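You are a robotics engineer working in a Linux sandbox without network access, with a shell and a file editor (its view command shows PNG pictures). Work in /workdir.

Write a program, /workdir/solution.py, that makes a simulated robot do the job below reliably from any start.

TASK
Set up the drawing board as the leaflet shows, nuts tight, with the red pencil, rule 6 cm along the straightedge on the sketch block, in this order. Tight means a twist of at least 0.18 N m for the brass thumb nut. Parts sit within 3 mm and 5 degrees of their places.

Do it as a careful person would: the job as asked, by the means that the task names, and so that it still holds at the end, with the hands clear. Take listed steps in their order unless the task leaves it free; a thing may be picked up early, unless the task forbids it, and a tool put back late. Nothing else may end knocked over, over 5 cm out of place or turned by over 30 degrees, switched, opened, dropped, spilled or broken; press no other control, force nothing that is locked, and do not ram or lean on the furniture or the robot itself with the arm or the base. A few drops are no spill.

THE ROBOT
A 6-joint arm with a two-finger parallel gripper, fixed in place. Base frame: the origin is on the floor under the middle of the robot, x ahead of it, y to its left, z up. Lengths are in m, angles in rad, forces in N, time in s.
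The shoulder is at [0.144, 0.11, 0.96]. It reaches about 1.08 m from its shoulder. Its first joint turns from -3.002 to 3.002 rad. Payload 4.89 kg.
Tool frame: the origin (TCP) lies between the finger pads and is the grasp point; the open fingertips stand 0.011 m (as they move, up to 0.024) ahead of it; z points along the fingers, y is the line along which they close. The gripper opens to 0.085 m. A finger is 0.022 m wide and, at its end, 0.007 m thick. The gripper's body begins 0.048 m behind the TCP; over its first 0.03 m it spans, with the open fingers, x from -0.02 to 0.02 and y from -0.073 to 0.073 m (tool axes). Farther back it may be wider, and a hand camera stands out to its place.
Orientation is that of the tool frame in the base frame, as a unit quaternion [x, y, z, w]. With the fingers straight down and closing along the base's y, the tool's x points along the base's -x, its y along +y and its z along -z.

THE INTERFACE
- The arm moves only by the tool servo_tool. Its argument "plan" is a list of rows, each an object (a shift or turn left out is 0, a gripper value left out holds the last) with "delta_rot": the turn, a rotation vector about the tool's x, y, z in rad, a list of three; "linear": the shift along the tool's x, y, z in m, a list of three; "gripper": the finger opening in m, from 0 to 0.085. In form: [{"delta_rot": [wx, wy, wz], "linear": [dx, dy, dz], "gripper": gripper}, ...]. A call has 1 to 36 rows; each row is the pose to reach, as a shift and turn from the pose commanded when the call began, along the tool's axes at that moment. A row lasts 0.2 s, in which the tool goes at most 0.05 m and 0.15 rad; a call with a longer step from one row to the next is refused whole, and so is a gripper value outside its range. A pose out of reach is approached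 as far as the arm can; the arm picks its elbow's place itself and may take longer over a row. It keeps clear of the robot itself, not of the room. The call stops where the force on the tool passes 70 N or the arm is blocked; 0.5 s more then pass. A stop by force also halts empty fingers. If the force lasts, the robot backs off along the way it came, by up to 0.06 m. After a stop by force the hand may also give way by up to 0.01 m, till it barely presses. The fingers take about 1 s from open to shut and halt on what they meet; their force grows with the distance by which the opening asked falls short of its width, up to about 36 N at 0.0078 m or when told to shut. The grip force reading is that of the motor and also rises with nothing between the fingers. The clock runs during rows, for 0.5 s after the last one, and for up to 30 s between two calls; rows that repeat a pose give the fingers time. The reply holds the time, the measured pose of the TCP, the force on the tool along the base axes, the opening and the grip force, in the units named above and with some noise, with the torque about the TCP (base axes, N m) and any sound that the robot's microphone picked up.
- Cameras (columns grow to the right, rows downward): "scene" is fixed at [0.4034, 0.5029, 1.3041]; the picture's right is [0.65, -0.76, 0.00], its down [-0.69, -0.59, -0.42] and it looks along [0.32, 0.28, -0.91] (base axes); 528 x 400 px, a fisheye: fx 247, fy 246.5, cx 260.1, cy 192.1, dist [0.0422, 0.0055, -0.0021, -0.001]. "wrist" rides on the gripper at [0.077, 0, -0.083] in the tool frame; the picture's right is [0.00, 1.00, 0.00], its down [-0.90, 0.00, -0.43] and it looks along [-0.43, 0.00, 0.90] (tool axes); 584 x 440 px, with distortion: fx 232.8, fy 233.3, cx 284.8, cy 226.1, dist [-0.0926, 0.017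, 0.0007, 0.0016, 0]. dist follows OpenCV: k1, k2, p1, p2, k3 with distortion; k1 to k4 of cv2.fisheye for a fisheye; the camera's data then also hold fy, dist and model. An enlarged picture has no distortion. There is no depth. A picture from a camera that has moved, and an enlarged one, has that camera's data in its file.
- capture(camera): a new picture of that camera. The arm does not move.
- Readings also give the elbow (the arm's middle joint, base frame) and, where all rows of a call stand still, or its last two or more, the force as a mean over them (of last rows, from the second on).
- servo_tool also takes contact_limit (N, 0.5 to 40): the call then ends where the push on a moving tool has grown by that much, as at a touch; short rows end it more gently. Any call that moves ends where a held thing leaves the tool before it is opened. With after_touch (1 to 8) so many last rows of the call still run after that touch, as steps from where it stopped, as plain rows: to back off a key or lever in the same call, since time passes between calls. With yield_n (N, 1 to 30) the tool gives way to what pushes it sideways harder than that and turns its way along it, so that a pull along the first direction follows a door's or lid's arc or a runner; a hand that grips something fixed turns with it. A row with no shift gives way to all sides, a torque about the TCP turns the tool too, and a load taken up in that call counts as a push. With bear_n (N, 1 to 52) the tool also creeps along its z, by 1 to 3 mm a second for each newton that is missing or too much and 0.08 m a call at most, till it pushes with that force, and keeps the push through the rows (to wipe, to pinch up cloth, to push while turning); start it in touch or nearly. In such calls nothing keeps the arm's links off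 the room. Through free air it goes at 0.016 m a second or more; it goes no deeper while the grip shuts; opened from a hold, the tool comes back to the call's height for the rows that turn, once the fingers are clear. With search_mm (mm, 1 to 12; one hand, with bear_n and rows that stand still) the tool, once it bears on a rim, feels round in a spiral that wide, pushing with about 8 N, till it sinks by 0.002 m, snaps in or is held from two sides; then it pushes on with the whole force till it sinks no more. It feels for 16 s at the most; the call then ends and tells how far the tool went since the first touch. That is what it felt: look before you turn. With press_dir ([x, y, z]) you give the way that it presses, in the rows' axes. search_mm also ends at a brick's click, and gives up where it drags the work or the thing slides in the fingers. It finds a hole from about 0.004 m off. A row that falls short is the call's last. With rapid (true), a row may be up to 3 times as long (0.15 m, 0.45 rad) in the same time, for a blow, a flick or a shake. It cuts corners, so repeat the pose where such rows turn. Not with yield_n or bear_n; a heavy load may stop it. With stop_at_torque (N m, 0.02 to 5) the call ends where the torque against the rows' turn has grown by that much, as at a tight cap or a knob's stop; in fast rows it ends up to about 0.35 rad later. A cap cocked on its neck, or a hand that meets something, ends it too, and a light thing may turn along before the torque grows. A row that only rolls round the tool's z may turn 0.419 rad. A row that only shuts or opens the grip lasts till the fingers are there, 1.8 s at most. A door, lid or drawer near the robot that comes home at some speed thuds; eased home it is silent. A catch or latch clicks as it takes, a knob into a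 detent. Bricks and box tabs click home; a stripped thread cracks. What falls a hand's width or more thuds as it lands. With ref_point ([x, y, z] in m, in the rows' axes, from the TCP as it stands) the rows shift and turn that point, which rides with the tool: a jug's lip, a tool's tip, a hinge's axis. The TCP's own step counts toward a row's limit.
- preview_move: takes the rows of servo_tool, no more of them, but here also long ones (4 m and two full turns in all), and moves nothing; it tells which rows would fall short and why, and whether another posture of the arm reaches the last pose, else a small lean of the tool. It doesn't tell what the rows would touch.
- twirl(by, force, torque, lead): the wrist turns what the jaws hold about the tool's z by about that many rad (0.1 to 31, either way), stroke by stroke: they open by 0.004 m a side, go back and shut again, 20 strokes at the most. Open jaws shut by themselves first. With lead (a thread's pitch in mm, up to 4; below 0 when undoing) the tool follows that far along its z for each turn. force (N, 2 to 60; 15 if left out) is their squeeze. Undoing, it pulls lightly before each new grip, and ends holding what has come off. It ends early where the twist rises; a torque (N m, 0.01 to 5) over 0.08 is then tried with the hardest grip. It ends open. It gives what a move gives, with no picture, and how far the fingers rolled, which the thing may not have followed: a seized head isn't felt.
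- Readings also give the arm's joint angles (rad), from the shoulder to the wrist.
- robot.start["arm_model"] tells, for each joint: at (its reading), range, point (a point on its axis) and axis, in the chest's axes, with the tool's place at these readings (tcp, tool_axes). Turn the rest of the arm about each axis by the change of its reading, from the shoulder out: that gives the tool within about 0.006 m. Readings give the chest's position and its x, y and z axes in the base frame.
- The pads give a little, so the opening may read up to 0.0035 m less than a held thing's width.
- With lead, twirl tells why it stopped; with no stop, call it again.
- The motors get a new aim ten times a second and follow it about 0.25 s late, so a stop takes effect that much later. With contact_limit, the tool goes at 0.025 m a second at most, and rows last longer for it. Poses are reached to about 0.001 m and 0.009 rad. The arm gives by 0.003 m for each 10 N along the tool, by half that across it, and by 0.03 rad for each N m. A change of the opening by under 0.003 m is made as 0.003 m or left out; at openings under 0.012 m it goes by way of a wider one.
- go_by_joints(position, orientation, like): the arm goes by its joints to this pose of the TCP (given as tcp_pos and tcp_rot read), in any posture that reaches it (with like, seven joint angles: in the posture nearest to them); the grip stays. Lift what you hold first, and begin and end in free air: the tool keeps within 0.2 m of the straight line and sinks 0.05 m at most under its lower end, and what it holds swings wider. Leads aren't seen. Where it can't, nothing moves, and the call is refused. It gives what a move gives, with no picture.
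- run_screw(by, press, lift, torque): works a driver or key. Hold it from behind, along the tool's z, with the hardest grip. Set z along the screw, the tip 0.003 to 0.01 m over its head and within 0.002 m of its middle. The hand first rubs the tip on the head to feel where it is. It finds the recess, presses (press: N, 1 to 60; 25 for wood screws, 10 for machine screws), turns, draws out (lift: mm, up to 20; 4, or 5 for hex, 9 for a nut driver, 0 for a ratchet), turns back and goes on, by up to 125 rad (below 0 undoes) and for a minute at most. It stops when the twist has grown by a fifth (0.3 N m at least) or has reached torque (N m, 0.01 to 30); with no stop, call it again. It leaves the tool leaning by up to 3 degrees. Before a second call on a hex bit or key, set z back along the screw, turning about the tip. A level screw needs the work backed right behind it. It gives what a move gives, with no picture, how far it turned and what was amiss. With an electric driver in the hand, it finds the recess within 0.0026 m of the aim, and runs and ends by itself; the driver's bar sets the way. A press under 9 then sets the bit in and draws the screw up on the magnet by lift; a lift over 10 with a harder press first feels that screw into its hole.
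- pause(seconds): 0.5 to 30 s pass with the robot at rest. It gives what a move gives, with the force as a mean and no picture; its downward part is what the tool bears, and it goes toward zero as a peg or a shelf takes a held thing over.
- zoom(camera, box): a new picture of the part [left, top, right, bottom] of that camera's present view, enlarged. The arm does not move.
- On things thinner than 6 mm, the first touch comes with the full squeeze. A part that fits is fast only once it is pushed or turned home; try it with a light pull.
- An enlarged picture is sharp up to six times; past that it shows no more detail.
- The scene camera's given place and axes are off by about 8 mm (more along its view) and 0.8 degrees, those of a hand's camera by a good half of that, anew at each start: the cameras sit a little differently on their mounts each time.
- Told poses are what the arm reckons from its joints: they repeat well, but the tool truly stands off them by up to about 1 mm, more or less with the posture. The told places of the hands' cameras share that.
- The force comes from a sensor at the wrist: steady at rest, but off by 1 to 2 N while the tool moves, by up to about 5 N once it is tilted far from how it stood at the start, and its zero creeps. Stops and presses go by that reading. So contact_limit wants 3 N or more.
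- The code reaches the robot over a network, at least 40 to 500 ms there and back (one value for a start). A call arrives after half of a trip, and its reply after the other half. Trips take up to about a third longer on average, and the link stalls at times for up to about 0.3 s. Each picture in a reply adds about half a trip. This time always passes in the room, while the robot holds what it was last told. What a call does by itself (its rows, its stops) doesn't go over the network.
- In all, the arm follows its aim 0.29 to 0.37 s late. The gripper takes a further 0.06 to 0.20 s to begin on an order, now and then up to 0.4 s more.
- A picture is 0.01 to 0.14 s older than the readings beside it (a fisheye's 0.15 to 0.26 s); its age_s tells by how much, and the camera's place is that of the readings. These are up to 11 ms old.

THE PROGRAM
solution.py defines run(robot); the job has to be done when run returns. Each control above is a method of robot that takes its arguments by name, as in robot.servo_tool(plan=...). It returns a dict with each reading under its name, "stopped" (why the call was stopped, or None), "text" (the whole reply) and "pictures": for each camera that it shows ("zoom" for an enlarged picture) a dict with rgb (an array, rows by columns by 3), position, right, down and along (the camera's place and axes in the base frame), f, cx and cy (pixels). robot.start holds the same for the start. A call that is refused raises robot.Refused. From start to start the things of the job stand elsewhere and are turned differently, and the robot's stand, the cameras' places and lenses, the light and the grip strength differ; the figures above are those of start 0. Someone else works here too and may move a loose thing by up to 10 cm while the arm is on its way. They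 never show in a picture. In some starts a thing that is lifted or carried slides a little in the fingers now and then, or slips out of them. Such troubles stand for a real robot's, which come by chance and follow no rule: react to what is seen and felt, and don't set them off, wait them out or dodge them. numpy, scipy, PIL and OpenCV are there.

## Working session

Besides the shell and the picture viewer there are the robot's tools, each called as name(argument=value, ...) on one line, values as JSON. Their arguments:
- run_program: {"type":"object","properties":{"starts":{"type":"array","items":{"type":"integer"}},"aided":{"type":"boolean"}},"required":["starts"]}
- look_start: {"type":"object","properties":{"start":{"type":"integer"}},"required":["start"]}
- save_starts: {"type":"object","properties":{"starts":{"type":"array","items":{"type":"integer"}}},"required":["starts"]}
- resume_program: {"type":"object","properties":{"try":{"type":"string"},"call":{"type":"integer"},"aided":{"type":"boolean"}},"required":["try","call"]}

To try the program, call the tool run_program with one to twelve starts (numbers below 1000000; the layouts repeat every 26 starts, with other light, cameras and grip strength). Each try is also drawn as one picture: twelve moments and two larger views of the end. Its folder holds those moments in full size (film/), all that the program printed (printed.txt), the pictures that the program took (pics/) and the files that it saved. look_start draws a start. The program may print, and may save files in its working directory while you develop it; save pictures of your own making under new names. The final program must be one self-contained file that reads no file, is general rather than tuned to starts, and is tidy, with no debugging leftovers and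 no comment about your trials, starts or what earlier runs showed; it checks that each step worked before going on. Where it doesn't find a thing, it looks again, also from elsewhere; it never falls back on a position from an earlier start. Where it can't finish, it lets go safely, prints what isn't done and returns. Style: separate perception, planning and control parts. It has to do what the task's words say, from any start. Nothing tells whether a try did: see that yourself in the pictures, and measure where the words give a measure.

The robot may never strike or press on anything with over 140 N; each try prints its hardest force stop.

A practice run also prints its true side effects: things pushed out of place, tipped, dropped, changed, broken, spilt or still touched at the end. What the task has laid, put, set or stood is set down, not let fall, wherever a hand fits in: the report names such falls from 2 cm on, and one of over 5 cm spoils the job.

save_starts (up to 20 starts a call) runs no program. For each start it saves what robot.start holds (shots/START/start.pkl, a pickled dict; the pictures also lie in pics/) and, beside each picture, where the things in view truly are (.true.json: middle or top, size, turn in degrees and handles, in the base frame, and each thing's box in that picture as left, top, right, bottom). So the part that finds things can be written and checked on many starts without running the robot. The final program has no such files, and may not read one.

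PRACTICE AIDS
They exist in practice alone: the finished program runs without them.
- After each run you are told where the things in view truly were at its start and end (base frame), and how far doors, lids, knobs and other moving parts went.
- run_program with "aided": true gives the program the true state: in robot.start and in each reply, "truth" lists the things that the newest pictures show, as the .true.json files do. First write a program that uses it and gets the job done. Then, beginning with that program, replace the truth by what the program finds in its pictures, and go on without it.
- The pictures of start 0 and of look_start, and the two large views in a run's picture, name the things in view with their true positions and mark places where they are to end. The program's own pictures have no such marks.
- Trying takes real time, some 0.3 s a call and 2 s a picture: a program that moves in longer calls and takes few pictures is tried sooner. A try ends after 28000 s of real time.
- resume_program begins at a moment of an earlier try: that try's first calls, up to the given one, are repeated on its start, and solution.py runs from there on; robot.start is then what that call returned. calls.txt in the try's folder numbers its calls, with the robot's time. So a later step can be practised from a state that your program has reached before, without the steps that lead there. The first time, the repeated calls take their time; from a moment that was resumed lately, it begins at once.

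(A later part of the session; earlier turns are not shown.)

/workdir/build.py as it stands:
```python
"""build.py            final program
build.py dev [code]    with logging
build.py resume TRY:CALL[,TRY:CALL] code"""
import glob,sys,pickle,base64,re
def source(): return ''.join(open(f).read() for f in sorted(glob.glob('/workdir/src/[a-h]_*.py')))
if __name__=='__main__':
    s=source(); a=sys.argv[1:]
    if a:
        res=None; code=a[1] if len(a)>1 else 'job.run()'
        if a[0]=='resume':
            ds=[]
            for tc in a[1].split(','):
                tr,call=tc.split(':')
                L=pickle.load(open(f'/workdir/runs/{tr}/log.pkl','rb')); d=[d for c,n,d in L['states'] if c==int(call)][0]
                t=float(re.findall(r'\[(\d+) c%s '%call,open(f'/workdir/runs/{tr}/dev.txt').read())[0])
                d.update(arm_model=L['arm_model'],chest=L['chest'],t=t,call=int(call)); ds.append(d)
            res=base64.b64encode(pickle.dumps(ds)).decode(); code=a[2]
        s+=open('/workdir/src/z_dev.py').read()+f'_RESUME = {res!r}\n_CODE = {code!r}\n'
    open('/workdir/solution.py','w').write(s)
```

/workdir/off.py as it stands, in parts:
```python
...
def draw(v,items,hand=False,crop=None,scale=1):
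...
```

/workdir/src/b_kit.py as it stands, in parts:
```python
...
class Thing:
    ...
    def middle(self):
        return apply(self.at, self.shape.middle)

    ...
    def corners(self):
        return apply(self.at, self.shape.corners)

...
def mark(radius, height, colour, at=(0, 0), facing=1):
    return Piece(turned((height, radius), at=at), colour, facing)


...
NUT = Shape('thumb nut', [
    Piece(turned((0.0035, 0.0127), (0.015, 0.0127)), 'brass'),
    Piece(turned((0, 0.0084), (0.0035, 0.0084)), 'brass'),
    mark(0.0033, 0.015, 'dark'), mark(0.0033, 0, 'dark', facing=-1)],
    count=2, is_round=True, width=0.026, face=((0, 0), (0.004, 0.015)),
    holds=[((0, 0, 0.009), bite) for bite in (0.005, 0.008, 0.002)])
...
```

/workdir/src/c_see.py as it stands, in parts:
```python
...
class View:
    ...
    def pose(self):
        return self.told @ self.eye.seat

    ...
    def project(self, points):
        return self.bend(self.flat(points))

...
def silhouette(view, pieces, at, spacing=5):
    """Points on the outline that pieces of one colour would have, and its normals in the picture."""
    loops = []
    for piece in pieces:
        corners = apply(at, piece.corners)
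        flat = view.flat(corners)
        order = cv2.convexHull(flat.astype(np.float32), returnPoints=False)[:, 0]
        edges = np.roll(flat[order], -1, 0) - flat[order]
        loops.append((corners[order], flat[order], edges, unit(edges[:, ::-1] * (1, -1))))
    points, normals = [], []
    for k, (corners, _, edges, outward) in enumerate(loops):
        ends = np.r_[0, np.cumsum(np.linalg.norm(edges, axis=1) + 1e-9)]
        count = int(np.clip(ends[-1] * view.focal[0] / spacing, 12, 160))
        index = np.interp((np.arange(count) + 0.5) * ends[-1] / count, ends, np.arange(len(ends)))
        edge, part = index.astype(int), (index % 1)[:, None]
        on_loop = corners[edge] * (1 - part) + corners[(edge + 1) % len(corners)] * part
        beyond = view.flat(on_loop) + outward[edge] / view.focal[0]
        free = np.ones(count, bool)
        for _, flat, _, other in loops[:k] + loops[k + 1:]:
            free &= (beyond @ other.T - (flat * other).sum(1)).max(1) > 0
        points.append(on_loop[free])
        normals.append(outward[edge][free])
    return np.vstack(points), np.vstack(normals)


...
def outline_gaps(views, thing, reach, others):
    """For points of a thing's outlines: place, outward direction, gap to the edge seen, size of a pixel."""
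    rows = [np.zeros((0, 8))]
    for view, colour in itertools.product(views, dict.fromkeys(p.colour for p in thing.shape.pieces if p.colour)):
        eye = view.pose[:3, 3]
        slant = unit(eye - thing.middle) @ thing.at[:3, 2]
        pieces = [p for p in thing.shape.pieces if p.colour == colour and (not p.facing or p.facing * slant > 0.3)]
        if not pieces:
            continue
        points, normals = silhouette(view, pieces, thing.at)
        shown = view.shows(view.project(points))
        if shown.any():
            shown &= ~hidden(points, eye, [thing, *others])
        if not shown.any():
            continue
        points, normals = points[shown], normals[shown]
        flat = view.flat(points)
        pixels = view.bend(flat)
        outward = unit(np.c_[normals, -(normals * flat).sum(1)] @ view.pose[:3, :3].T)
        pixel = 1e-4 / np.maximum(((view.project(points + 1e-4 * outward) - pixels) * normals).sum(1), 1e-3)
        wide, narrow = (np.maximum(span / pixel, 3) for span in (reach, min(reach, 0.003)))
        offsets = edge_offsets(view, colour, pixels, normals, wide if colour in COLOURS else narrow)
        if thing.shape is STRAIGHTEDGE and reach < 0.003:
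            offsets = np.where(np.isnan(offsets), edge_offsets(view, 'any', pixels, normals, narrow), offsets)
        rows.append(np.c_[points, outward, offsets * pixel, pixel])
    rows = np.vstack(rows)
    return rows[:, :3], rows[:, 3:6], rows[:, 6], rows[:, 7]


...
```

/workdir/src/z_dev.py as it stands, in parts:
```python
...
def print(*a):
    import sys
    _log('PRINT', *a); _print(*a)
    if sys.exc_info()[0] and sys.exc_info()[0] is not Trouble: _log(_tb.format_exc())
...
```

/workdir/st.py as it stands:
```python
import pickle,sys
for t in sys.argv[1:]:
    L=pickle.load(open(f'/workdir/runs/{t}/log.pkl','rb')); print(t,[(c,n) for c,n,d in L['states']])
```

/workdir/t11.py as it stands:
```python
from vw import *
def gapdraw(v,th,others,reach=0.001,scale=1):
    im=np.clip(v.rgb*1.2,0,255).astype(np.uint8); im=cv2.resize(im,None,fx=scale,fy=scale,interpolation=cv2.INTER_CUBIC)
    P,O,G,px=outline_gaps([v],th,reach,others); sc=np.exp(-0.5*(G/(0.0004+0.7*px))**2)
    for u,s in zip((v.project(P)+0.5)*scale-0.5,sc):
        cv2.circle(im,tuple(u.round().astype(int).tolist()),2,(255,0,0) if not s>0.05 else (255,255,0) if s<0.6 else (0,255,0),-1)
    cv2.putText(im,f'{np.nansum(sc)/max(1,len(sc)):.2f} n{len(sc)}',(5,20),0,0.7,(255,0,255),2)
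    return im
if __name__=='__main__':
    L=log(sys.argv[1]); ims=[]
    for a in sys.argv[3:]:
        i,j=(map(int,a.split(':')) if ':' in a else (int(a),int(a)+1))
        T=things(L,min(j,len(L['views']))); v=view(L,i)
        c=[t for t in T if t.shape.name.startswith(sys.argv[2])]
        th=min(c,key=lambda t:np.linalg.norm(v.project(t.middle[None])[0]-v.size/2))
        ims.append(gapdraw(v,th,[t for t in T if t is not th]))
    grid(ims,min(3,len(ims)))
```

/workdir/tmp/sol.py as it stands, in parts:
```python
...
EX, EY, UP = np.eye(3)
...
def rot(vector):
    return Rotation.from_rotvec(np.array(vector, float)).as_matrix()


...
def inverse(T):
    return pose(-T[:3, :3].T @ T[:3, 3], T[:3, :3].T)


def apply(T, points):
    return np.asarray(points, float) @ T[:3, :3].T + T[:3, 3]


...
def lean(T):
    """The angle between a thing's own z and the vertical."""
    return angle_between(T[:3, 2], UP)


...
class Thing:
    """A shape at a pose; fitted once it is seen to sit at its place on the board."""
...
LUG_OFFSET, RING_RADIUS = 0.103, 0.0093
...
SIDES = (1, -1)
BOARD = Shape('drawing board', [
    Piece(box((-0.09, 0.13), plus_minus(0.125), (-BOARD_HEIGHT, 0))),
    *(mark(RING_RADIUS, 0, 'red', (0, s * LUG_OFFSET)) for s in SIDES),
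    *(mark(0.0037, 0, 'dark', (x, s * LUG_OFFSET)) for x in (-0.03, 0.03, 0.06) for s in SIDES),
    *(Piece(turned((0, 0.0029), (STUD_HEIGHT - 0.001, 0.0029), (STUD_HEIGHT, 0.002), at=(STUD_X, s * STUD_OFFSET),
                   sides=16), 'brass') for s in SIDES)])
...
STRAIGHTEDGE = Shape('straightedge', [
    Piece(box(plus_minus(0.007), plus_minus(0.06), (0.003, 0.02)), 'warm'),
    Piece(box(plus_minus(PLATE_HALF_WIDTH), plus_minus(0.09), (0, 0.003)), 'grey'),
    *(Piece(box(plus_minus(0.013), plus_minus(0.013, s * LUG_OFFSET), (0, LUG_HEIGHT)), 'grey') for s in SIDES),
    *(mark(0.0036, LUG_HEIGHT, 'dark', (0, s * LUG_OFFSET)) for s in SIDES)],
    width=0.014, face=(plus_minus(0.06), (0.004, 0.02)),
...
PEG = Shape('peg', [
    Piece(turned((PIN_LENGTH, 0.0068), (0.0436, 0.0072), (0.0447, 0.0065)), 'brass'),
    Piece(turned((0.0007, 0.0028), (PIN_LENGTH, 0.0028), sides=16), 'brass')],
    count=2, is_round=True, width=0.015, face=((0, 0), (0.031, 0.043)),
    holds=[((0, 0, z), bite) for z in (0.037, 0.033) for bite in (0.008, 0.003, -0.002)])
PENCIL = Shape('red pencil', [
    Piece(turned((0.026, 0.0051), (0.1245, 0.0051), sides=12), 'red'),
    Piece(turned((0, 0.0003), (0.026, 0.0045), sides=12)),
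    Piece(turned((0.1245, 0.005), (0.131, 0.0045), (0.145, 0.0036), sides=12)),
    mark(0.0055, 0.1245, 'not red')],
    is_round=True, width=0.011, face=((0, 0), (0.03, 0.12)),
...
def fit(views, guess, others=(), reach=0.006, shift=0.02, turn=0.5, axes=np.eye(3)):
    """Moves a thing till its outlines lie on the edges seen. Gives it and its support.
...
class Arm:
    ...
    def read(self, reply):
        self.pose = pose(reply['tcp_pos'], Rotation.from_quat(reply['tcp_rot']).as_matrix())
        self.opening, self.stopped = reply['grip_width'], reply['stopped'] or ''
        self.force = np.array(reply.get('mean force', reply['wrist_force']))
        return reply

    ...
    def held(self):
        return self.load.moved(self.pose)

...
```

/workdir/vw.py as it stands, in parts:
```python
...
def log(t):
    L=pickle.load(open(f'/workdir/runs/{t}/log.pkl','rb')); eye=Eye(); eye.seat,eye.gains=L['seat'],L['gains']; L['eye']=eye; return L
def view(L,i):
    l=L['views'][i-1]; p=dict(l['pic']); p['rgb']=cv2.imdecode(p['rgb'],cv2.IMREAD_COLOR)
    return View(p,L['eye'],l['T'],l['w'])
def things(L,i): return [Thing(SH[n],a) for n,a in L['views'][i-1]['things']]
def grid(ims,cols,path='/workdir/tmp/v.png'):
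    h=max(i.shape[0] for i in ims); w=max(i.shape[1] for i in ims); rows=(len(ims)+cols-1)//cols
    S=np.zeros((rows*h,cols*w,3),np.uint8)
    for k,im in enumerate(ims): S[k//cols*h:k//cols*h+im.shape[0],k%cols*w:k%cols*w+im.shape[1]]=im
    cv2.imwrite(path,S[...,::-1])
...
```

View /workdir/tmp/v.png

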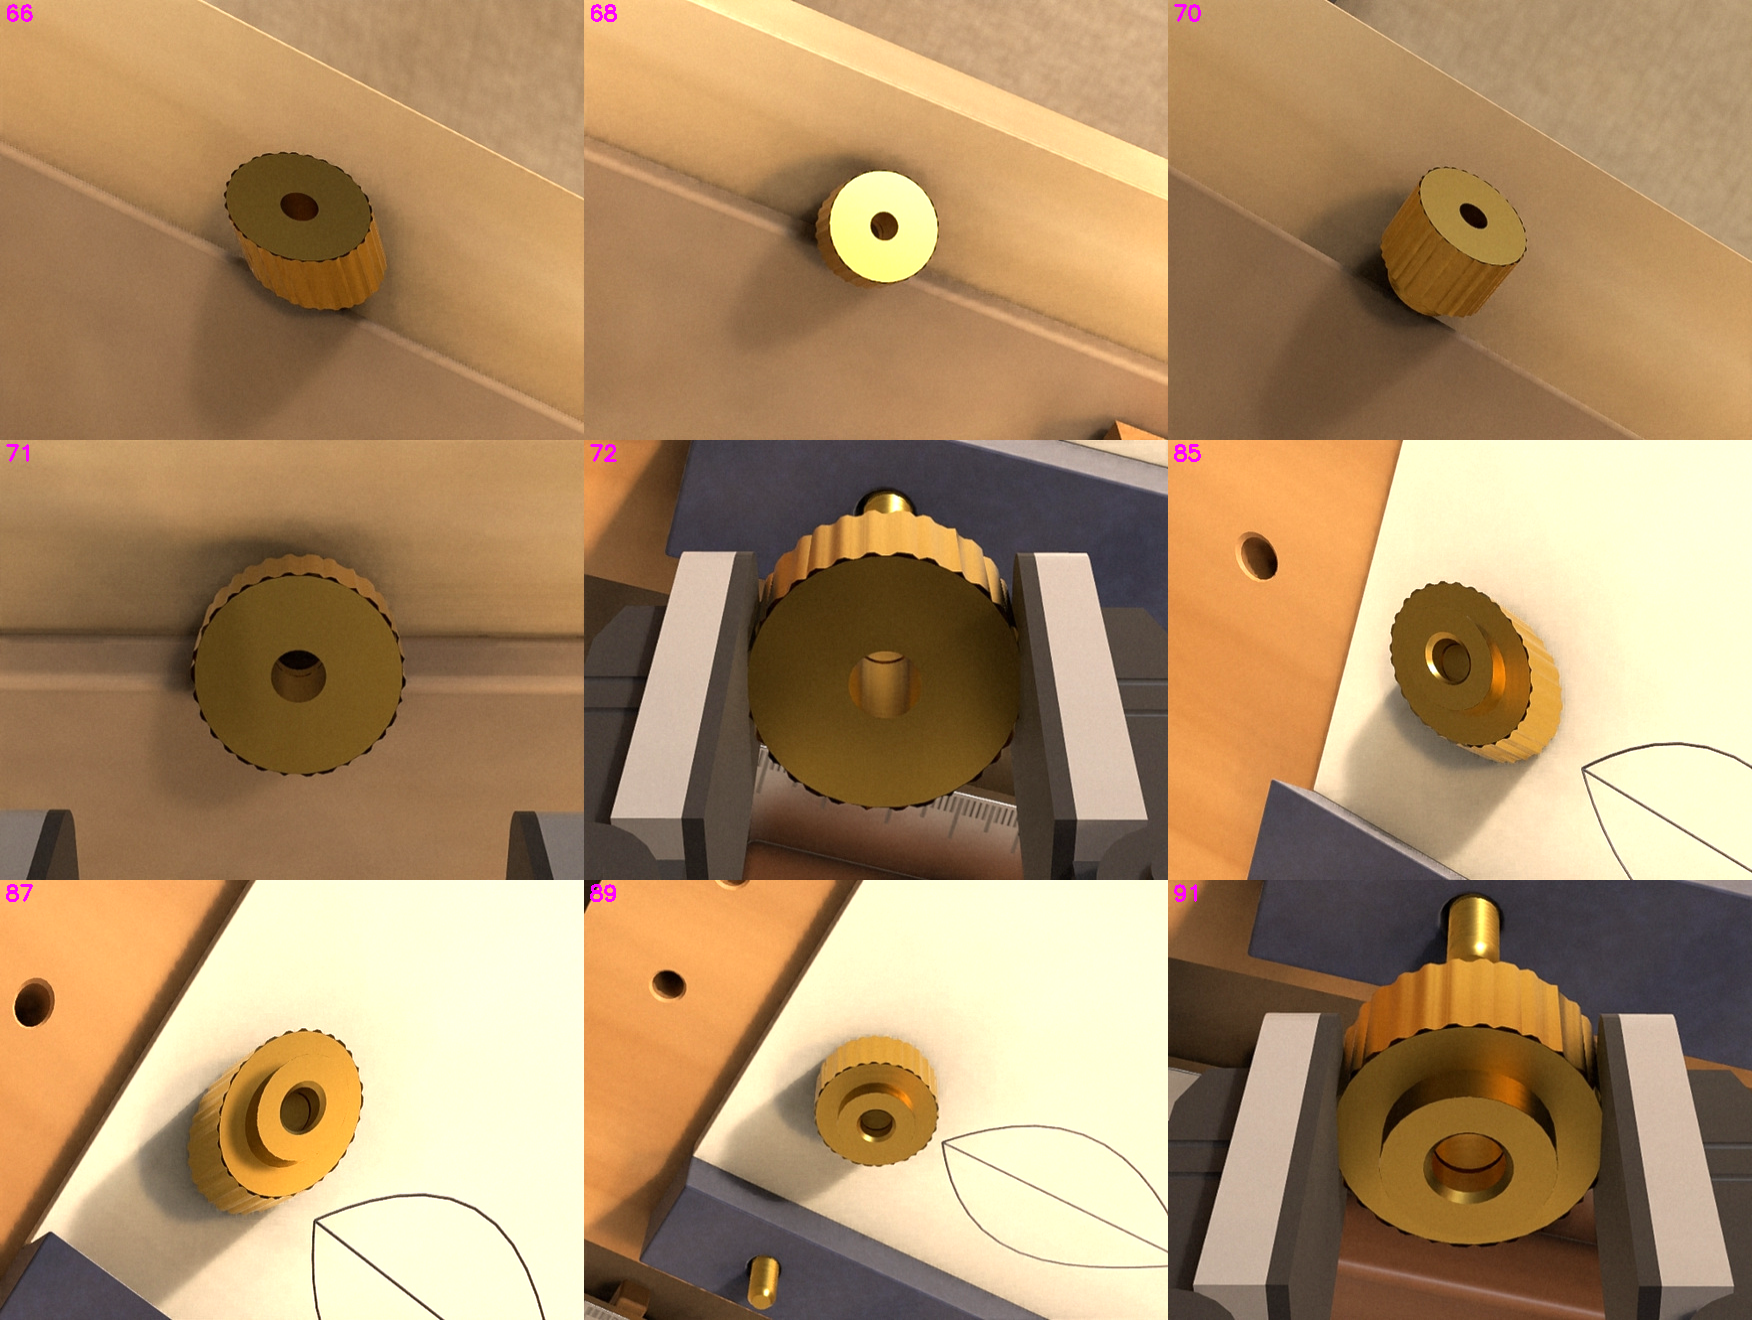

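```bash
cd /workdir; cat > t14.py <<'E'
from t11 import *
L=log('015_start1'); ims=[]
for i,j in ((202,203),(203,204),(205,205),(208,208)):
    v=view(L,i); T=things(L,j); T[-1]=Thing(T[-1].shape, v.tool@inverse(L['views'][j-1]['T'])@T[-1].at)
    im=draw(v,[t for t in T if t.shape in (PEG,STRAIGHTEDGE,BOARD)]); ims.append(im)
for tr,i in (('015_start6',204),('015_start8',225)):
    L=log(tr); v=view(L,i); T=things(L,i); th=[t for t in T if t.shape is PENCIL][0]
    t2,s=fit([v],th,[t for t in T if t is not th],0.004,(0.001, 0.001, 0.0002), (0.002, 0.002, 0.02))
    ims.append(gapdraw(v,t2,[t for t in T if t is not th]))
grid(ims,3)
E
python3 t14.py
```

```text
(no output)
```

View /workdir/tmp/v.png

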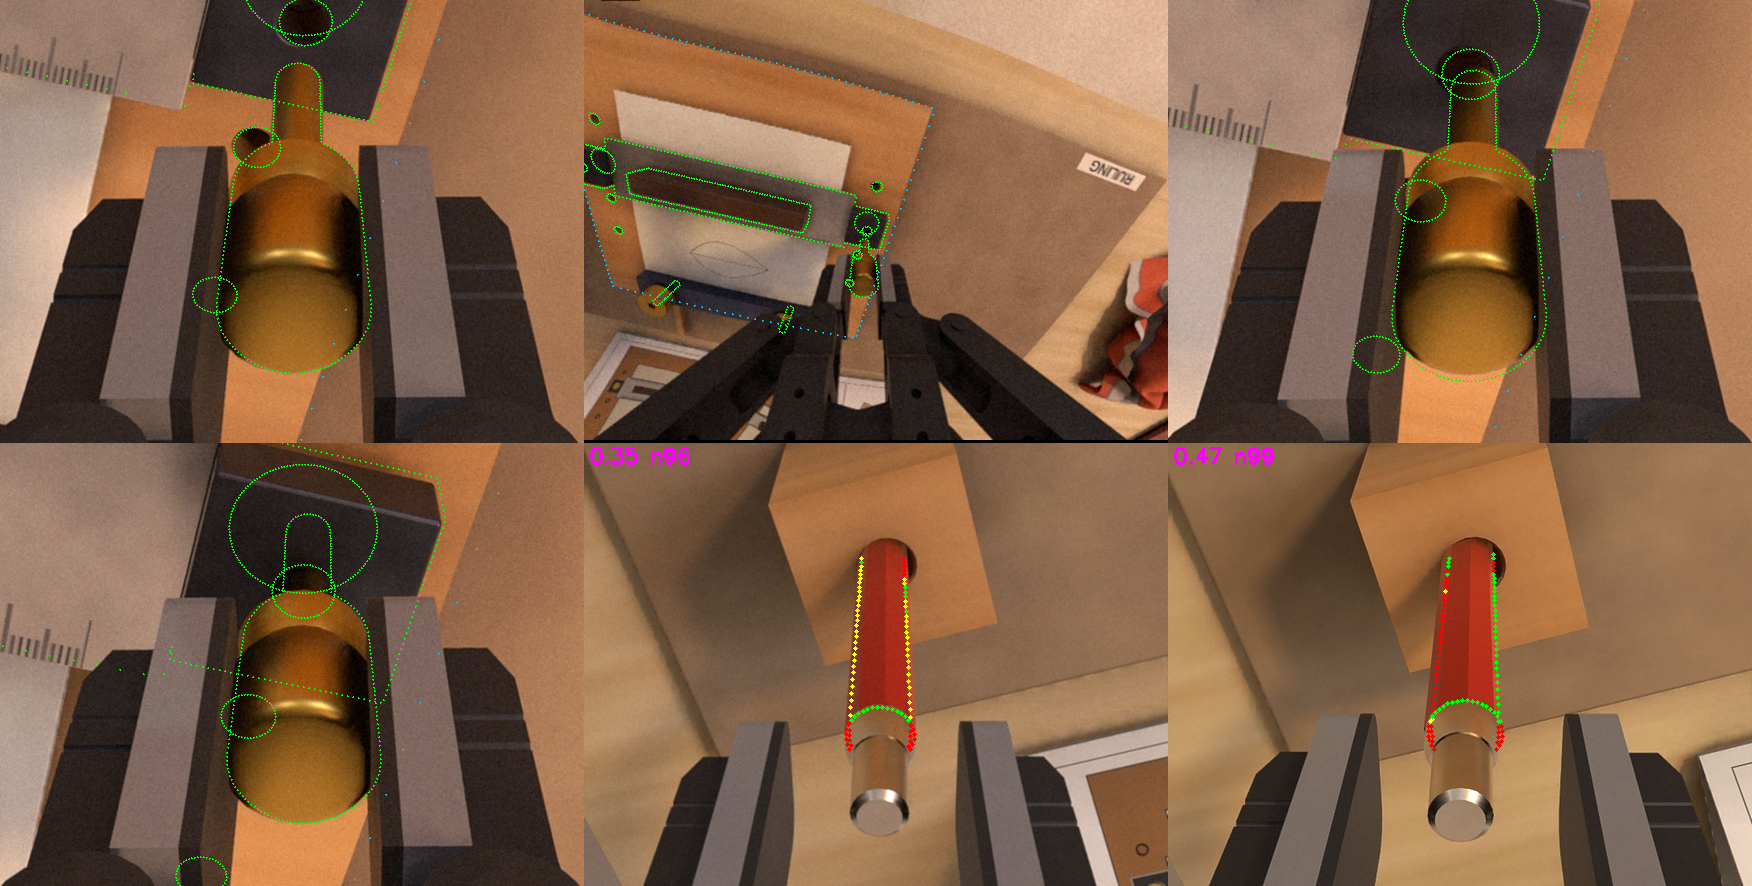

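```bash
cd /workdir; cat > stats.py <<'E'
import glob,re,sys
for d in sorted(glob.glob(f'runs/{sys.argv[1]}_*')):
    out=[];cur=None
    for l in open(d+'/dev.txt'):
        m=re.search(r'\] take = (\w+ ?\w*) \[',l)
        if m: cur=[m.group(1)[-4:].strip(),0]; out.append(cur)
        m=re.search(r'touch = (True|False) ([a-z][\w ]*) \[',l)
        if m and cur: cur[1]+=1
    print(d[-8:],' '.join(f'{a}:{b}' for a,b in out))
E
python3 stats.py 015; grep -h "regard" runs/015_*/dev.txt | awk '{print $5}' | sort | uniq -c | head -12; python3 st.py 015_start1 | cut -c1-600; grep -n "c33[5-9]" runs/015_start1/dev.txt | cut -c1-220
python3 build.py resume 015_start1:305 "
def show(o): _log(o['text'][:900].replace('\n',' | '))
arm.load=None
show(robot.pause(seconds=0.6))
show(robot.servo_tool(plan=[{}]*10, bear_n=6, search_mm=3))
show(robot.pause(seconds=0.6))
"
```

```text
5_start1 lock:1 nut:1 nut:1 edge:1 peg:17 edge:1 peg:16 peg:0
_start10 lock:1 nut:1 nut:5 edge:1 peg:2 peg:2 ncil:2
_start11 lock:1 nut:1 nut:1 edge:1 peg:2 peg:2 ncil:2
_start12 lock:1 nut:1 nut:3 nut:7
5_start2 lock:1 nut:1 nut:1 edge:1 peg:2 peg:10 ncil:2
5_start3 lock:1 nut:1 nut:1 edge:1 peg:2 peg:2 ncil:2
5_start4 lock:1 nut:1 nut:1 edge:1 peg:2 peg:2 ncil:2
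5_start5 lock:1 nut:1 nut:1 edge:1 peg:6 peg:2 ncil:2
5_start6 lock:1 nut:1 nut:1 edge:1 peg:2 peg:2 ncil:2
5_start7 lock:1 nut:1 nut:1 edge:1 peg:6 peg:2 ncil:2
5_start8 lock:1 nut:2 nut:1 edge:1 peg:2 peg:2 ncil:2
5_start9 lock:1 nut:1 nut:1 edge:1 peg:2 peg:2 ncil:2
      1 s0.5
      5 s0.52
      2 s0.53
     12 s0.54
      5 s0.55
      5 s0.56
      2 s0.57
      3 s0.59
      2 s0.6
      5 s0.61
      1 s0.62
      2 s0.64
015_start1 [(34, 'fit_part'), (67, 'fit_part'), (77, 'screw_on'), (77, 'fit_part'), (112, 'screw_on'), (112, 'fit_part'), (161, 'screw_on'), (161, 'fit_part'), (195, 'screw_on'), (195, 'fit_part'), (244, 'fit_part'), (280, 'fit_part'), (293, 'push_in_peg'), (293, 'fit_part'), (305, 'fit_part'), (413, 'push_in_peg'), (413, 'fit_part'), (476, 'fit_part'), (489, 'fit_part'), (592, 'push_in_peg'), (605, 'fit_part'), (614, 'push_in_peg'), (626, 'fit_part'), (654, 'push_in_peg'), (667, 'fit_part'), (695, 'push_in_peg'), (707, 'fit_part'), (727, 'push_in_peg'), (739, 'fit_part'), (759, 'push_in_peg')
118:[798 c336 p132] touch = False peg [ -0.7 102.1   8. ] lean 0.2 yaw 30.3
119:[804 c339 p132]    servo_tool stopped in row 14: the force on the tool changed by as much  [0.6939, 0.3445, 0.8113] F [0.2, -0.3, 0.1] M [-0.05, -0.03, 0.03] w 0.0147 {}
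120:[804 c339 p132] touch = True peg [  0.1 102.2  -1.3] lean 0.2 yaw 30.3
```

resume_program(try="015_start1", call=339)

```text
start 1: the program ran to its end; ended at 814 s after 5 calls; force stops 0; side effects: ruling peg0 is still touched; picture: runs/016_start1/film.png
truly, at the start (base frame, m): sketch block middle [0.686, 0.519, 0.747], turned -171.0 degrees; steel straightedge middle [0.872, 0.24, 0.757], turned -90.0 degrees; brass peg middle [0.706, -0.068, 0.752], turned 179.0 degrees; brass peg middle [0.895, -0.037, 0.761], turned 73.0 degrees; brass thumb nut middle [0.797, -0.035, 0.746], turned 30.0 degrees; brass thumb nut middle [0.767, 0.08, 0.746], turned 111.0 degrees; red pencil middle [0.828, 0.02, 0.815], turned -90.0 degrees
truly, at the end (base frame, m): sketch block middle [0.726, 0.241, 0.767], turned -90.0 degrees; steel straightedge middle [0.695, 0.241, 0.774], turned -89.0 degrees; brass peg middle [0.694, 0.344, 0.772], turned -151.0 degrees; brass thumb nut middle [0.8, 0.186, 0.782], turned -22.0 degrees; brass thumb nut middle [0.799, 0.296, 0.782], turned 64.0 degrees; red pencil middle [0.828, 0.019, 0.815], turned -90.0 degrees; beech drawing board middle [0.715, 0.241, 0.762], turned -90.0 degrees; ruling kit board middle [0.75, 0.27, 0.762], turned -90.0 degrees; drawing board leaflet middle [1.033, 0.282, 0.863], turned -89.0 degrees; casting kit board middle [0.976, 0.28, 0.498], turned -90.0 degrees; striped cloth middle [0.765, 0.763, 0.757], its own corners [[0.864, 0.811, 0.748], [0.896, 0.766, 0.744], [0.675, 0.645, 0.73], [0.669, 0.814, 0.73]], 29% lying open
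```

```bash
cd /workdir; sed 's/joint angles.*chest axes[^|]*//' runs/016*/dev.txt | cut -c1-700
```

```text
[808 c308 p0]    pause  [0.6936, 0.345, 0.8118] F [0.09, -1.54, 1.21] M [-0.12, 0.0, 0.01] w 0.0147 {}
[808 c308 p0] time: 807.9 | tcp_pos: [0.6936, 0.345, 0.8118] | tcp_rot: [-0.136, 0.991, -0.002, -0.002] | wrist_force: [0.2, -1.4, 1.3] | mean force: [0.09, -1.54, 1.21] | ft_torque: [-0.12, 0.0, 0.01] | grip_width: 0.0147 | grasp_force: 37.5 | 
[812 c309 p0]    servo_tool stopped in row 10: it sank and bears again, or is held from  [0.6934, 0.3433, 0.8019] F [-0.16, -1.02, 3.89] M [0.01, -0.05, 0.02] w 0.0147 {}
[812 c309 p0] time: 812.5 | tcp_pos: [0.6934, 0.3433, 0.8019] | tcp_rot: [-0.136, 0.991, 0.008, 0.002] | wrist_force: [-0.2, 0.2, 0.7] | mean force: [-0.16, -1.02, 3.89] | ft_torque: [0.01, -0.05, 0.02] | grip_width: 0.0147 | grasp_force: 37.9 | | stopped in row 10: it sank and bears again, or is held from two sides; the commanded pose is now the measured one
[814 c310 p0]    pause  [0.6935, 0.3433, 0.8019] F [-0.45, 0.01, 0.16] M [-0.04, -0.06, 0.03] w 0.0147 {}
[814 c310 p0] time: 814.0 | tcp_pos: [0.6935, 0.3433, 0.8019] | tcp_rot: [-0.136, 0.991, 0.007, 0.002] | wrist_force: [-0.3, 0.1, -0.1] | mean force: [-0.45, 0.01, 0.16] | ft_torque: [-0.04, -0.06, 0.03] | grip_width: 0.0147 | grasp_force: 38.0 | 
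[814 c310 p0] END real 22
```

```bash
cd /workdir; cat > t15.py <<'E'
from t11 import *
import re,glob
for d in sorted(glob.glob('runs/015_*')):
    tr=d[5:]; lines=open(d+'/dev.txt').read().split('\n'); L=None
    for k,l in enumerate(lines):
        if 'take = peg' in l and 'regard' in lines[k+1]:
            L=L or log(tr); i=int(re.search(r' p(\d+)\]',lines[k+1]).group(1))
            v=view(L,i); T=things(L,i+2); held=things(L,i+1)[-1]; ruler=[t for t in T if t.shape is STRAIGHTEDGE][0]; B=T[0].at
            if i+2<=len(L['views']): 
                seen,s=fit([v],ruler,[held],0.003,(0.002,0.002,0.0001),0.0002)
                side=1 if apply(inverse(B),held.middle)[1]>0 else -1
                lugs=lambda r:max(apply(inverse(B)@r.at,[(0,q*LUG_OFFSET,0) for q in SIDES]),key=lambda p:side*p[1])[:2]*1000
                tt=[]
                for m in lines[k+2:]:
                    if 'fit_part' in m or 'PRINT' in m: break
                    g=re.search(r'touch = (\w+) peg \[(.*?)\]',m)
                    if g: tt.append(np.array(g.group(2).split(),float))
                ok=[t for t in tt if t[2]<10][:1]+[t for t in tt if t[2]<-6][:1]
                print(tr[4:],'lug',lugs(ruler).round(1),'seen',lugs(seen).round(1),f's{s:.2f}','n',len(tt),'ok',[o[:2].tolist() for o in ok])
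E
python3 t15.py
```

```text
start1 lug [ -0.4 102.8] seen [ -0.5 101.6] s0.89 n 15 ok [[-0.7, 102.1]]
start1 lug [ -0.5 103. ] seen [ -0.5 101.8] s0.89 n 16 ok [[-2.3, 101.9], [-0.5, 100.7]]
start10 lug [  1.6 103.5] seen [  1.4 103.2] s0.90 n 2 ok [[2.0, 103.4], [0.2, 103.0]]
start10 lug [   0.6 -102.5] seen [  -0.  -102.5] s0.90 n 2 ok [[0.9, -102.2], [0.6, -102.7]]
start11 lug [  1.1 102.1] seen [  1.3 102.2] s0.90 n 2 ok [[1.2, 102.6], [0.0, 102.8]]
start11 lug [   0.7 -103.3] seen [   0.5 -102.8] s0.90 n 2 ok [[1.0, -103.4], [-0.1, -103.4]]
start2 lug [ -0.8 102.9] seen [  0.1 101.6] s0.90 n 2 ok [[-0.6, 102.1], [0.0, 102.0]]
start2 lug [  -0.2 -102.6] seen [  -0.1 -102.9] s0.83 n 10 ok [[-0.9, -103.7], [-0.2, -103.7]]
start3 lug [  0.9 103.3] seen [  1.  103.1] s0.91 n 2 ok [[1.4, 103.3], [0.5, 102.9]]
start3 lug [   0.8 -102.6] seen [   0.9 -101.8] s0.85 n 2 ok [[2.1, -102.1], [-0.0, -103.0]]
start4 lug [  1.6 102.8] seen [  1.7 102.6] s0.85 n 2 ok [[1.6, 102.9], [0.4, 103.0]]
start4 lug [  -0.4 -103.6] seen [  -0.3 -102.8] s0.82 n 2 ok [[-0.0, -103.2], [-0.1, -103.1]]
start5 lug [  0.3 102.6] seen [  0.3 101.9] s0.89 n 6 ok [[0.2, 102.0], [0.1, 102.0]]
start5 lug [  -0.2 -102.8] seen [  -0.1 -102.4] s0.87 n 2 ok [[-0.3, -102.8], [0.3, -102.9]]
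start6 lug [  0.1 103.5] seen [  0.1 103. ] s0.89 n 2 ok [[-0.1, 103.5], [0.1, 102.7]]
start6 lug [   0.3 -102.6] seen [   0.3 -102.5] s0.88 n 2 ok [[0.6, -102.7], [0.2, -103.1]]
start7 lug [ -1.7 102.9] seen [ -1.3 102.4] s0.81 n 6 ok [[-1.1, 102.9], [-0.5, 102.1]]
start7 lug [  -0.8 -102.8] seen [  -0.7 -102.8] s0.82 n 2 ok [[-0.9, -102.8], [0.0, -102.9]]
start8 lug [  0.5 102.7] seen [  0.6 102.3] s0.89 n 2 ok [[0.7, 102.9], [0.3, 103.1]]
start8 lug [   0.1 -103. ] seen [   0.  -103.3] s0.87 n 2 ok [[0.1, -103.2], [0.7, -103.3]]
start9 lug [ -0.1 103.2] seen [ -0.1 102.8] s0.90 n 2 ok [[-0.6, 103.4], [-0.0, 102.6]]
start9 lug [   0.5 -102.9] seen [   0.7 -102.4] s0.81 n 2 ok [[0.3, -102.4], [0.7, -103.3]]
```

```bash
cd /workdir; cat > ed.py <<'E'
import os; os.chdir('/workdir')
def edit(p,*pairs):
    p='src/'+p; s=open(p).read()
    for a,b in zip(pairs[::2],pairs[1::2]):
        assert s.count(a)==1,(p,a,s.count(a))
        s=s.replace(a,b)
    open(p,'w').write(s)
def between(p,a,b):
    s=open('src/'+p).read(); return s[s.index(a):s.index(b,s.index(a))]
E
python3 - <<'E'
from ed import *
edit('b_kit.py',"    mark(0.0033, 0.015, 'dark'), mark(0.0033, 0, 'dark', facing=-1)],",
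"    mark(0.0033, 0.015, 'any'), mark(0.0124, 0.015, 'any'),\n    *(mark(radius, z, 'any', facing=-1) for radius, z in ((0.0038, 0), (0.0084, 0), (0.0124, 0.0035)))],")
edit('c_see.py',"        for _, flat, _, other in loops[:k] + loops[k + 1:]:\n","        for _, flat, _, other in () if pieces[k].facing else loops[:k] + loops[k + 1:]:\n",
"        if not pieces:\n            continue\n        points, normals = sil","        if not pieces or colour == 'any' and np.linalg.norm(eye - thing.middle) > 0.0004 * view.focal[0]:\n            continue\n        points, normals = sil",
"if thing.shape is STRAIGHTEDGE and reach < 0.003:","if thing.shape in (STRAIGHTEDGE, PENCIL) and reach < 0.003:")
E
cat > t16.py <<'E'
from t11 import *
import re,glob
def cases(run,name):
    for d in sorted(glob.glob(f'runs/{run}*')):
        tr=d[5:]; L=None; n=0
        for l in open(d+'/dev.txt'):
            if f'examine = {name}' in l:
                n+=1
                if n>9: break
                L=L or log(tr); i=int(re.search(r' p(\d+)\]',l).group(1))
                close=[view(L,j) for j in range(i-6,i+1) if view(L,j).focal[0]>400][-3:]
                T=things(L,i-1); th=min([t for t in T if t.shape.name==name],key=lambda t:np.linalg.norm(close[0].project(t.middle[None])[0]-close[0].size/2))
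                yield tr,i,l,close,th,[t for t in T if t is not th]
if __name__=='__main__':
  for tr,i,l,close,th,others in cases(sys.argv[1],'thumb nut'):
    B=others[0].at; t0=time.time()
    a,sa=fit(close,th,others,0.005,0.004,0.2)
    flip=Thing(NUT,a.at@pose(NUT.middle,rot(EX*np.pi))@pose(-NUT.middle))
    b,sb=fit(close,flip,others,0.005,0.004,0.2)
    f=lambda t,s:f'z{(t.corners[:,2].min()-B[2,3])*1000:.1f} l{np.degrees(lean(t.at)):.0f} s{s:.2f}'
    print(tr[9:],i,l.split('lean')[1].split()[0],l.split()[-1],'|',f(a,sa),'|',f(b,sb))
E
python3 t16.py 015 | awk '{printf "%-62s%s",$0,(NR%3?"":"\n")}'
```

```text
1 45 0.0 s0.78 | z-20.5 l2 s0.80 | z-17.2 l178 s0.56          1 54 0.0 s0.75 | z21.2 l3 s0.77 | z24.2 l176 s0.55            1 60 0.0 s0.65 | z15.2 l2 s0.70 | z17.7 l173 s0.51            
1 70 0.0 s0.80 | z-20.5 l1 s0.82 | z-17.3 l178 s0.59          1 79 0.0 s0.76 | z21.4 l2 s0.78 | z24.6 l178 s0.55            1 85 0.0 s0.68 | z15.4 l2 s0.75 | z18.7 l178 s0.53            
10 45 0.0 s0.79 | z-20.9 l1 s0.80 | z-17.5 l179 s0.57         10 54 0.0 s0.68 | z21.8 l1 s0.73 | z25.2 l179 s0.51           10 60 0.0 s0.62 | z15.8 l1 s0.71 | z19.3 l179 s0.50           
10 70 0.0 s0.70 | z-29.5 l1 s0.70 | z-26.3 l178 s0.49         10 83 0.0 s0.72 | z21.4 l2 s0.77 | z24.6 l178 s0.54           10 89 0.0 s0.64 | z15.7 l1 s0.74 | z19.0 l179 s0.52           
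11 45 0.0 s0.93 | z-20.2 l0 s0.91 | z-16.8 l180 s0.64         11 54 0.0 s0.81 | z21.5 l1 s0.82 | z24.9 l179 s0.57           11 60 0.0 s0.74 | z15.9 l1 s0.80 | z19.3 l179 s0.56           
11 70 0.0 s0.89 | z-20.4 l1 s0.87 | z-17.0 l179 s0.61         11 79 0.0 s0.82 | z22.0 l1 s0.81 | z25.4 l179 s0.56           11 85 0.0 s0.78 | z15.7 l0 s0.81 | z19.2 l180 s0.57           
12 45 0.0 s0.65 | z-20.3 l2 s0.65 | z-16.9 l179 s0.47         12 54 0.0 s0.61 | z21.8 l2 s0.64 | z25.1 l178 s0.46           12 60 0.0 s0.57 | z16.0 l1 s0.63 | z19.4 l179 s0.45           
12 70 38.4 s0.53 | z-29.8 l37 s0.58 | z-29.4 l144 s0.44       12 89 0.0 s0.50 | z0.6 l3 s0.56 | z3.9 l177 s0.52             12 98 178.7 s0.64 | z11.5 l2 s0.59 | z14.8 l178 s0.56         
12 108 178.4 s0.64 | z15.0 l178 s0.55 | z11.5 l2 s0.60        12 114 178.7 s0.66 | z14.9 l178 s0.56 | z11.4 l2 s0.62        12 120 178.8 s0.69 | z14.9 l178 s0.58 | z11.7 l1 s0.65        
2 45 0.0 s0.78 | z-20.4 l1 s0.78 | z-17.1 l179 s0.55          2 54 0.0 s0.70 | z21.6 l1 s0.71 | z25.0 l179 s0.50            2 60 0.0 s0.62 | z15.5 l1 s0.68 | z19.0 l180 s0.49            
2 70 0.0 s0.80 | z-20.3 l0 s0.80 | z-16.8 l180 s0.57          2 79 0.0 s0.72 | z21.6 l1 s0.73 | z25.1 l179 s0.52            2 85 0.0 s0.72 | z15.3 l0 s0.76 | z18.8 l180 s0.54            
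3 47 47.6 s0.73 | z-29.3 l47 s0.77 | z-29.3 l133 s0.56        3 56 0.0 s0.70 | z21.6 l2 s0.77 | z24.9 l178 s0.54            3 62 0.0 s0.68 | z15.2 l2 s0.75 | z18.6 l178 s0.53            
3 72 17.6 s0.78 | z-29.3 l17 s0.78 | z-27.1 l163 s0.58        3 81 0.0 s0.70 | z21.5 l1 s0.73 | z24.9 l179 s0.52            3 87 0.0 s0.64 | z15.7 l1 s0.70 | z19.0 l178 s0.50            
4 87 0.0 s0.77 | z-20.8 l2 s0.78 | z-17.4 l179 s0.51          4 96 0.0 s0.64 | z21.5 l2 s0.69 | z24.9 l178 s0.48            4 102 0.0 s0.61 | z15.2 l2 s0.68 | z18.6 l178 s0.48           
4 112 0.0 s0.72 | z-20.3 l2 s0.72 | z-17.0 l177 s0.51         4 121 0.0 s0.59 | z21.4 l2 s0.65 | z24.7 l178 s0.45           4 127 0.0 s0.62 | z15.2 l1 s0.67 | z18.5 l179 s0.47           
5 45 0.0 s0.91 | z-20.2 l1 s0.90 | z-16.7 l180 s0.65          5 54 0.0 s0.78 | z21.5 l1 s0.80 | z24.8 l178 s0.56            5 60 0.0 s0.72 | z15.4 l1 s0.76 | z18.8 l179 s0.54            
5 70 0.0 s0.87 | z-20.3 l1 s0.85 | z-16.9 l179 s0.61          5 79 0.0 s0.78 | z21.6 l1 s0.80 | z25.0 l179 s0.56            5 85 0.0 s0.75 | z15.3 l1 s0.79 | z18.7 l179 s0.56            
6 45 0.0 s0.91 | z-20.2 l1 s0.91 | z-16.7 l179 s0.63          6 54 0.0 s0.76 | z21.6 l2 s0.80 | z24.9 l178 s0.56            6 60 0.0 s0.67 | z15.8 l1 s0.73 | z19.2 l179 s0.52            
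6 70 0.0 s0.90 | z-20.2 l0 s0.89 | z-16.8 l179 s0.62          6 79 0.0 s0.85 | z21.7 l1 s0.85 | z25.0 l178 s0.59            6 85 0.0 s0.74 | z15.6 l1 s0.81 | z19.0 l179 s0.57            
7 45 41.3 s0.89 | z-29.5 l41 s0.89 | z-29.6 l139 s0.62        7 54 0.0 s0.82 | z21.8 l1 s0.83 | z25.2 l179 s0.58            7 60 0.0 s0.73 | z15.6 l1 s0.79 | z19.0 l179 s0.56            
7 70 16.6 s0.85 | z-29.0 l16 s0.84 | z-26.9 l164 s0.59        7 79 0.0 s0.80 | z21.6 l2 s0.79 | z25.0 l178 s0.55            7 85 0.0 s0.75 | z15.9 l0 s0.79 | z19.3 l180 s0.56            
8 45 0.0 s0.73 | z-20.0 l1 s0.78 | z-16.5 l179 s0.54          8 55 0.0 s0.73 | z21.8 l0 s0.76 | z25.2 l179 s0.53            8 61 0.0 s0.66 | z15.6 l0 s0.73 | z19.1 l180 s0.52            
8 71 0.0 s0.93 | z-20.1 l1 s0.90 | z-16.7 l179 s0.64          8 80 0.0 s0.76 | z21.8 l0 s0.76 | z25.3 l180 s0.54            8 86 0.0 s0.74 | z15.8 l0 s0.77 | z19.2 l179 s0.54            
9 45 0.0 s0.92 | z-19.9 l0 s0.89 | z-16.4 l180 s0.63          9 54 0.0 s0.76 | z21.4 l1 s0.81 | z24.7 l178 s0.57            9 60 0.0 s0.72 | z15.4 l2 s0.77 | z18.7 l178 s0.55            
9 70 0.0 s0.89 | z-20.4 l1 s0.86 | z-17.0 l179 s0.61          9 79 0.0 s0.80 | z21.7 l1 s0.81 | z25.2 l179 s0.57            9 85 0.0 s0.71 | z15.4 l1 s0.76 | z18.9 l179 s0.53            
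```

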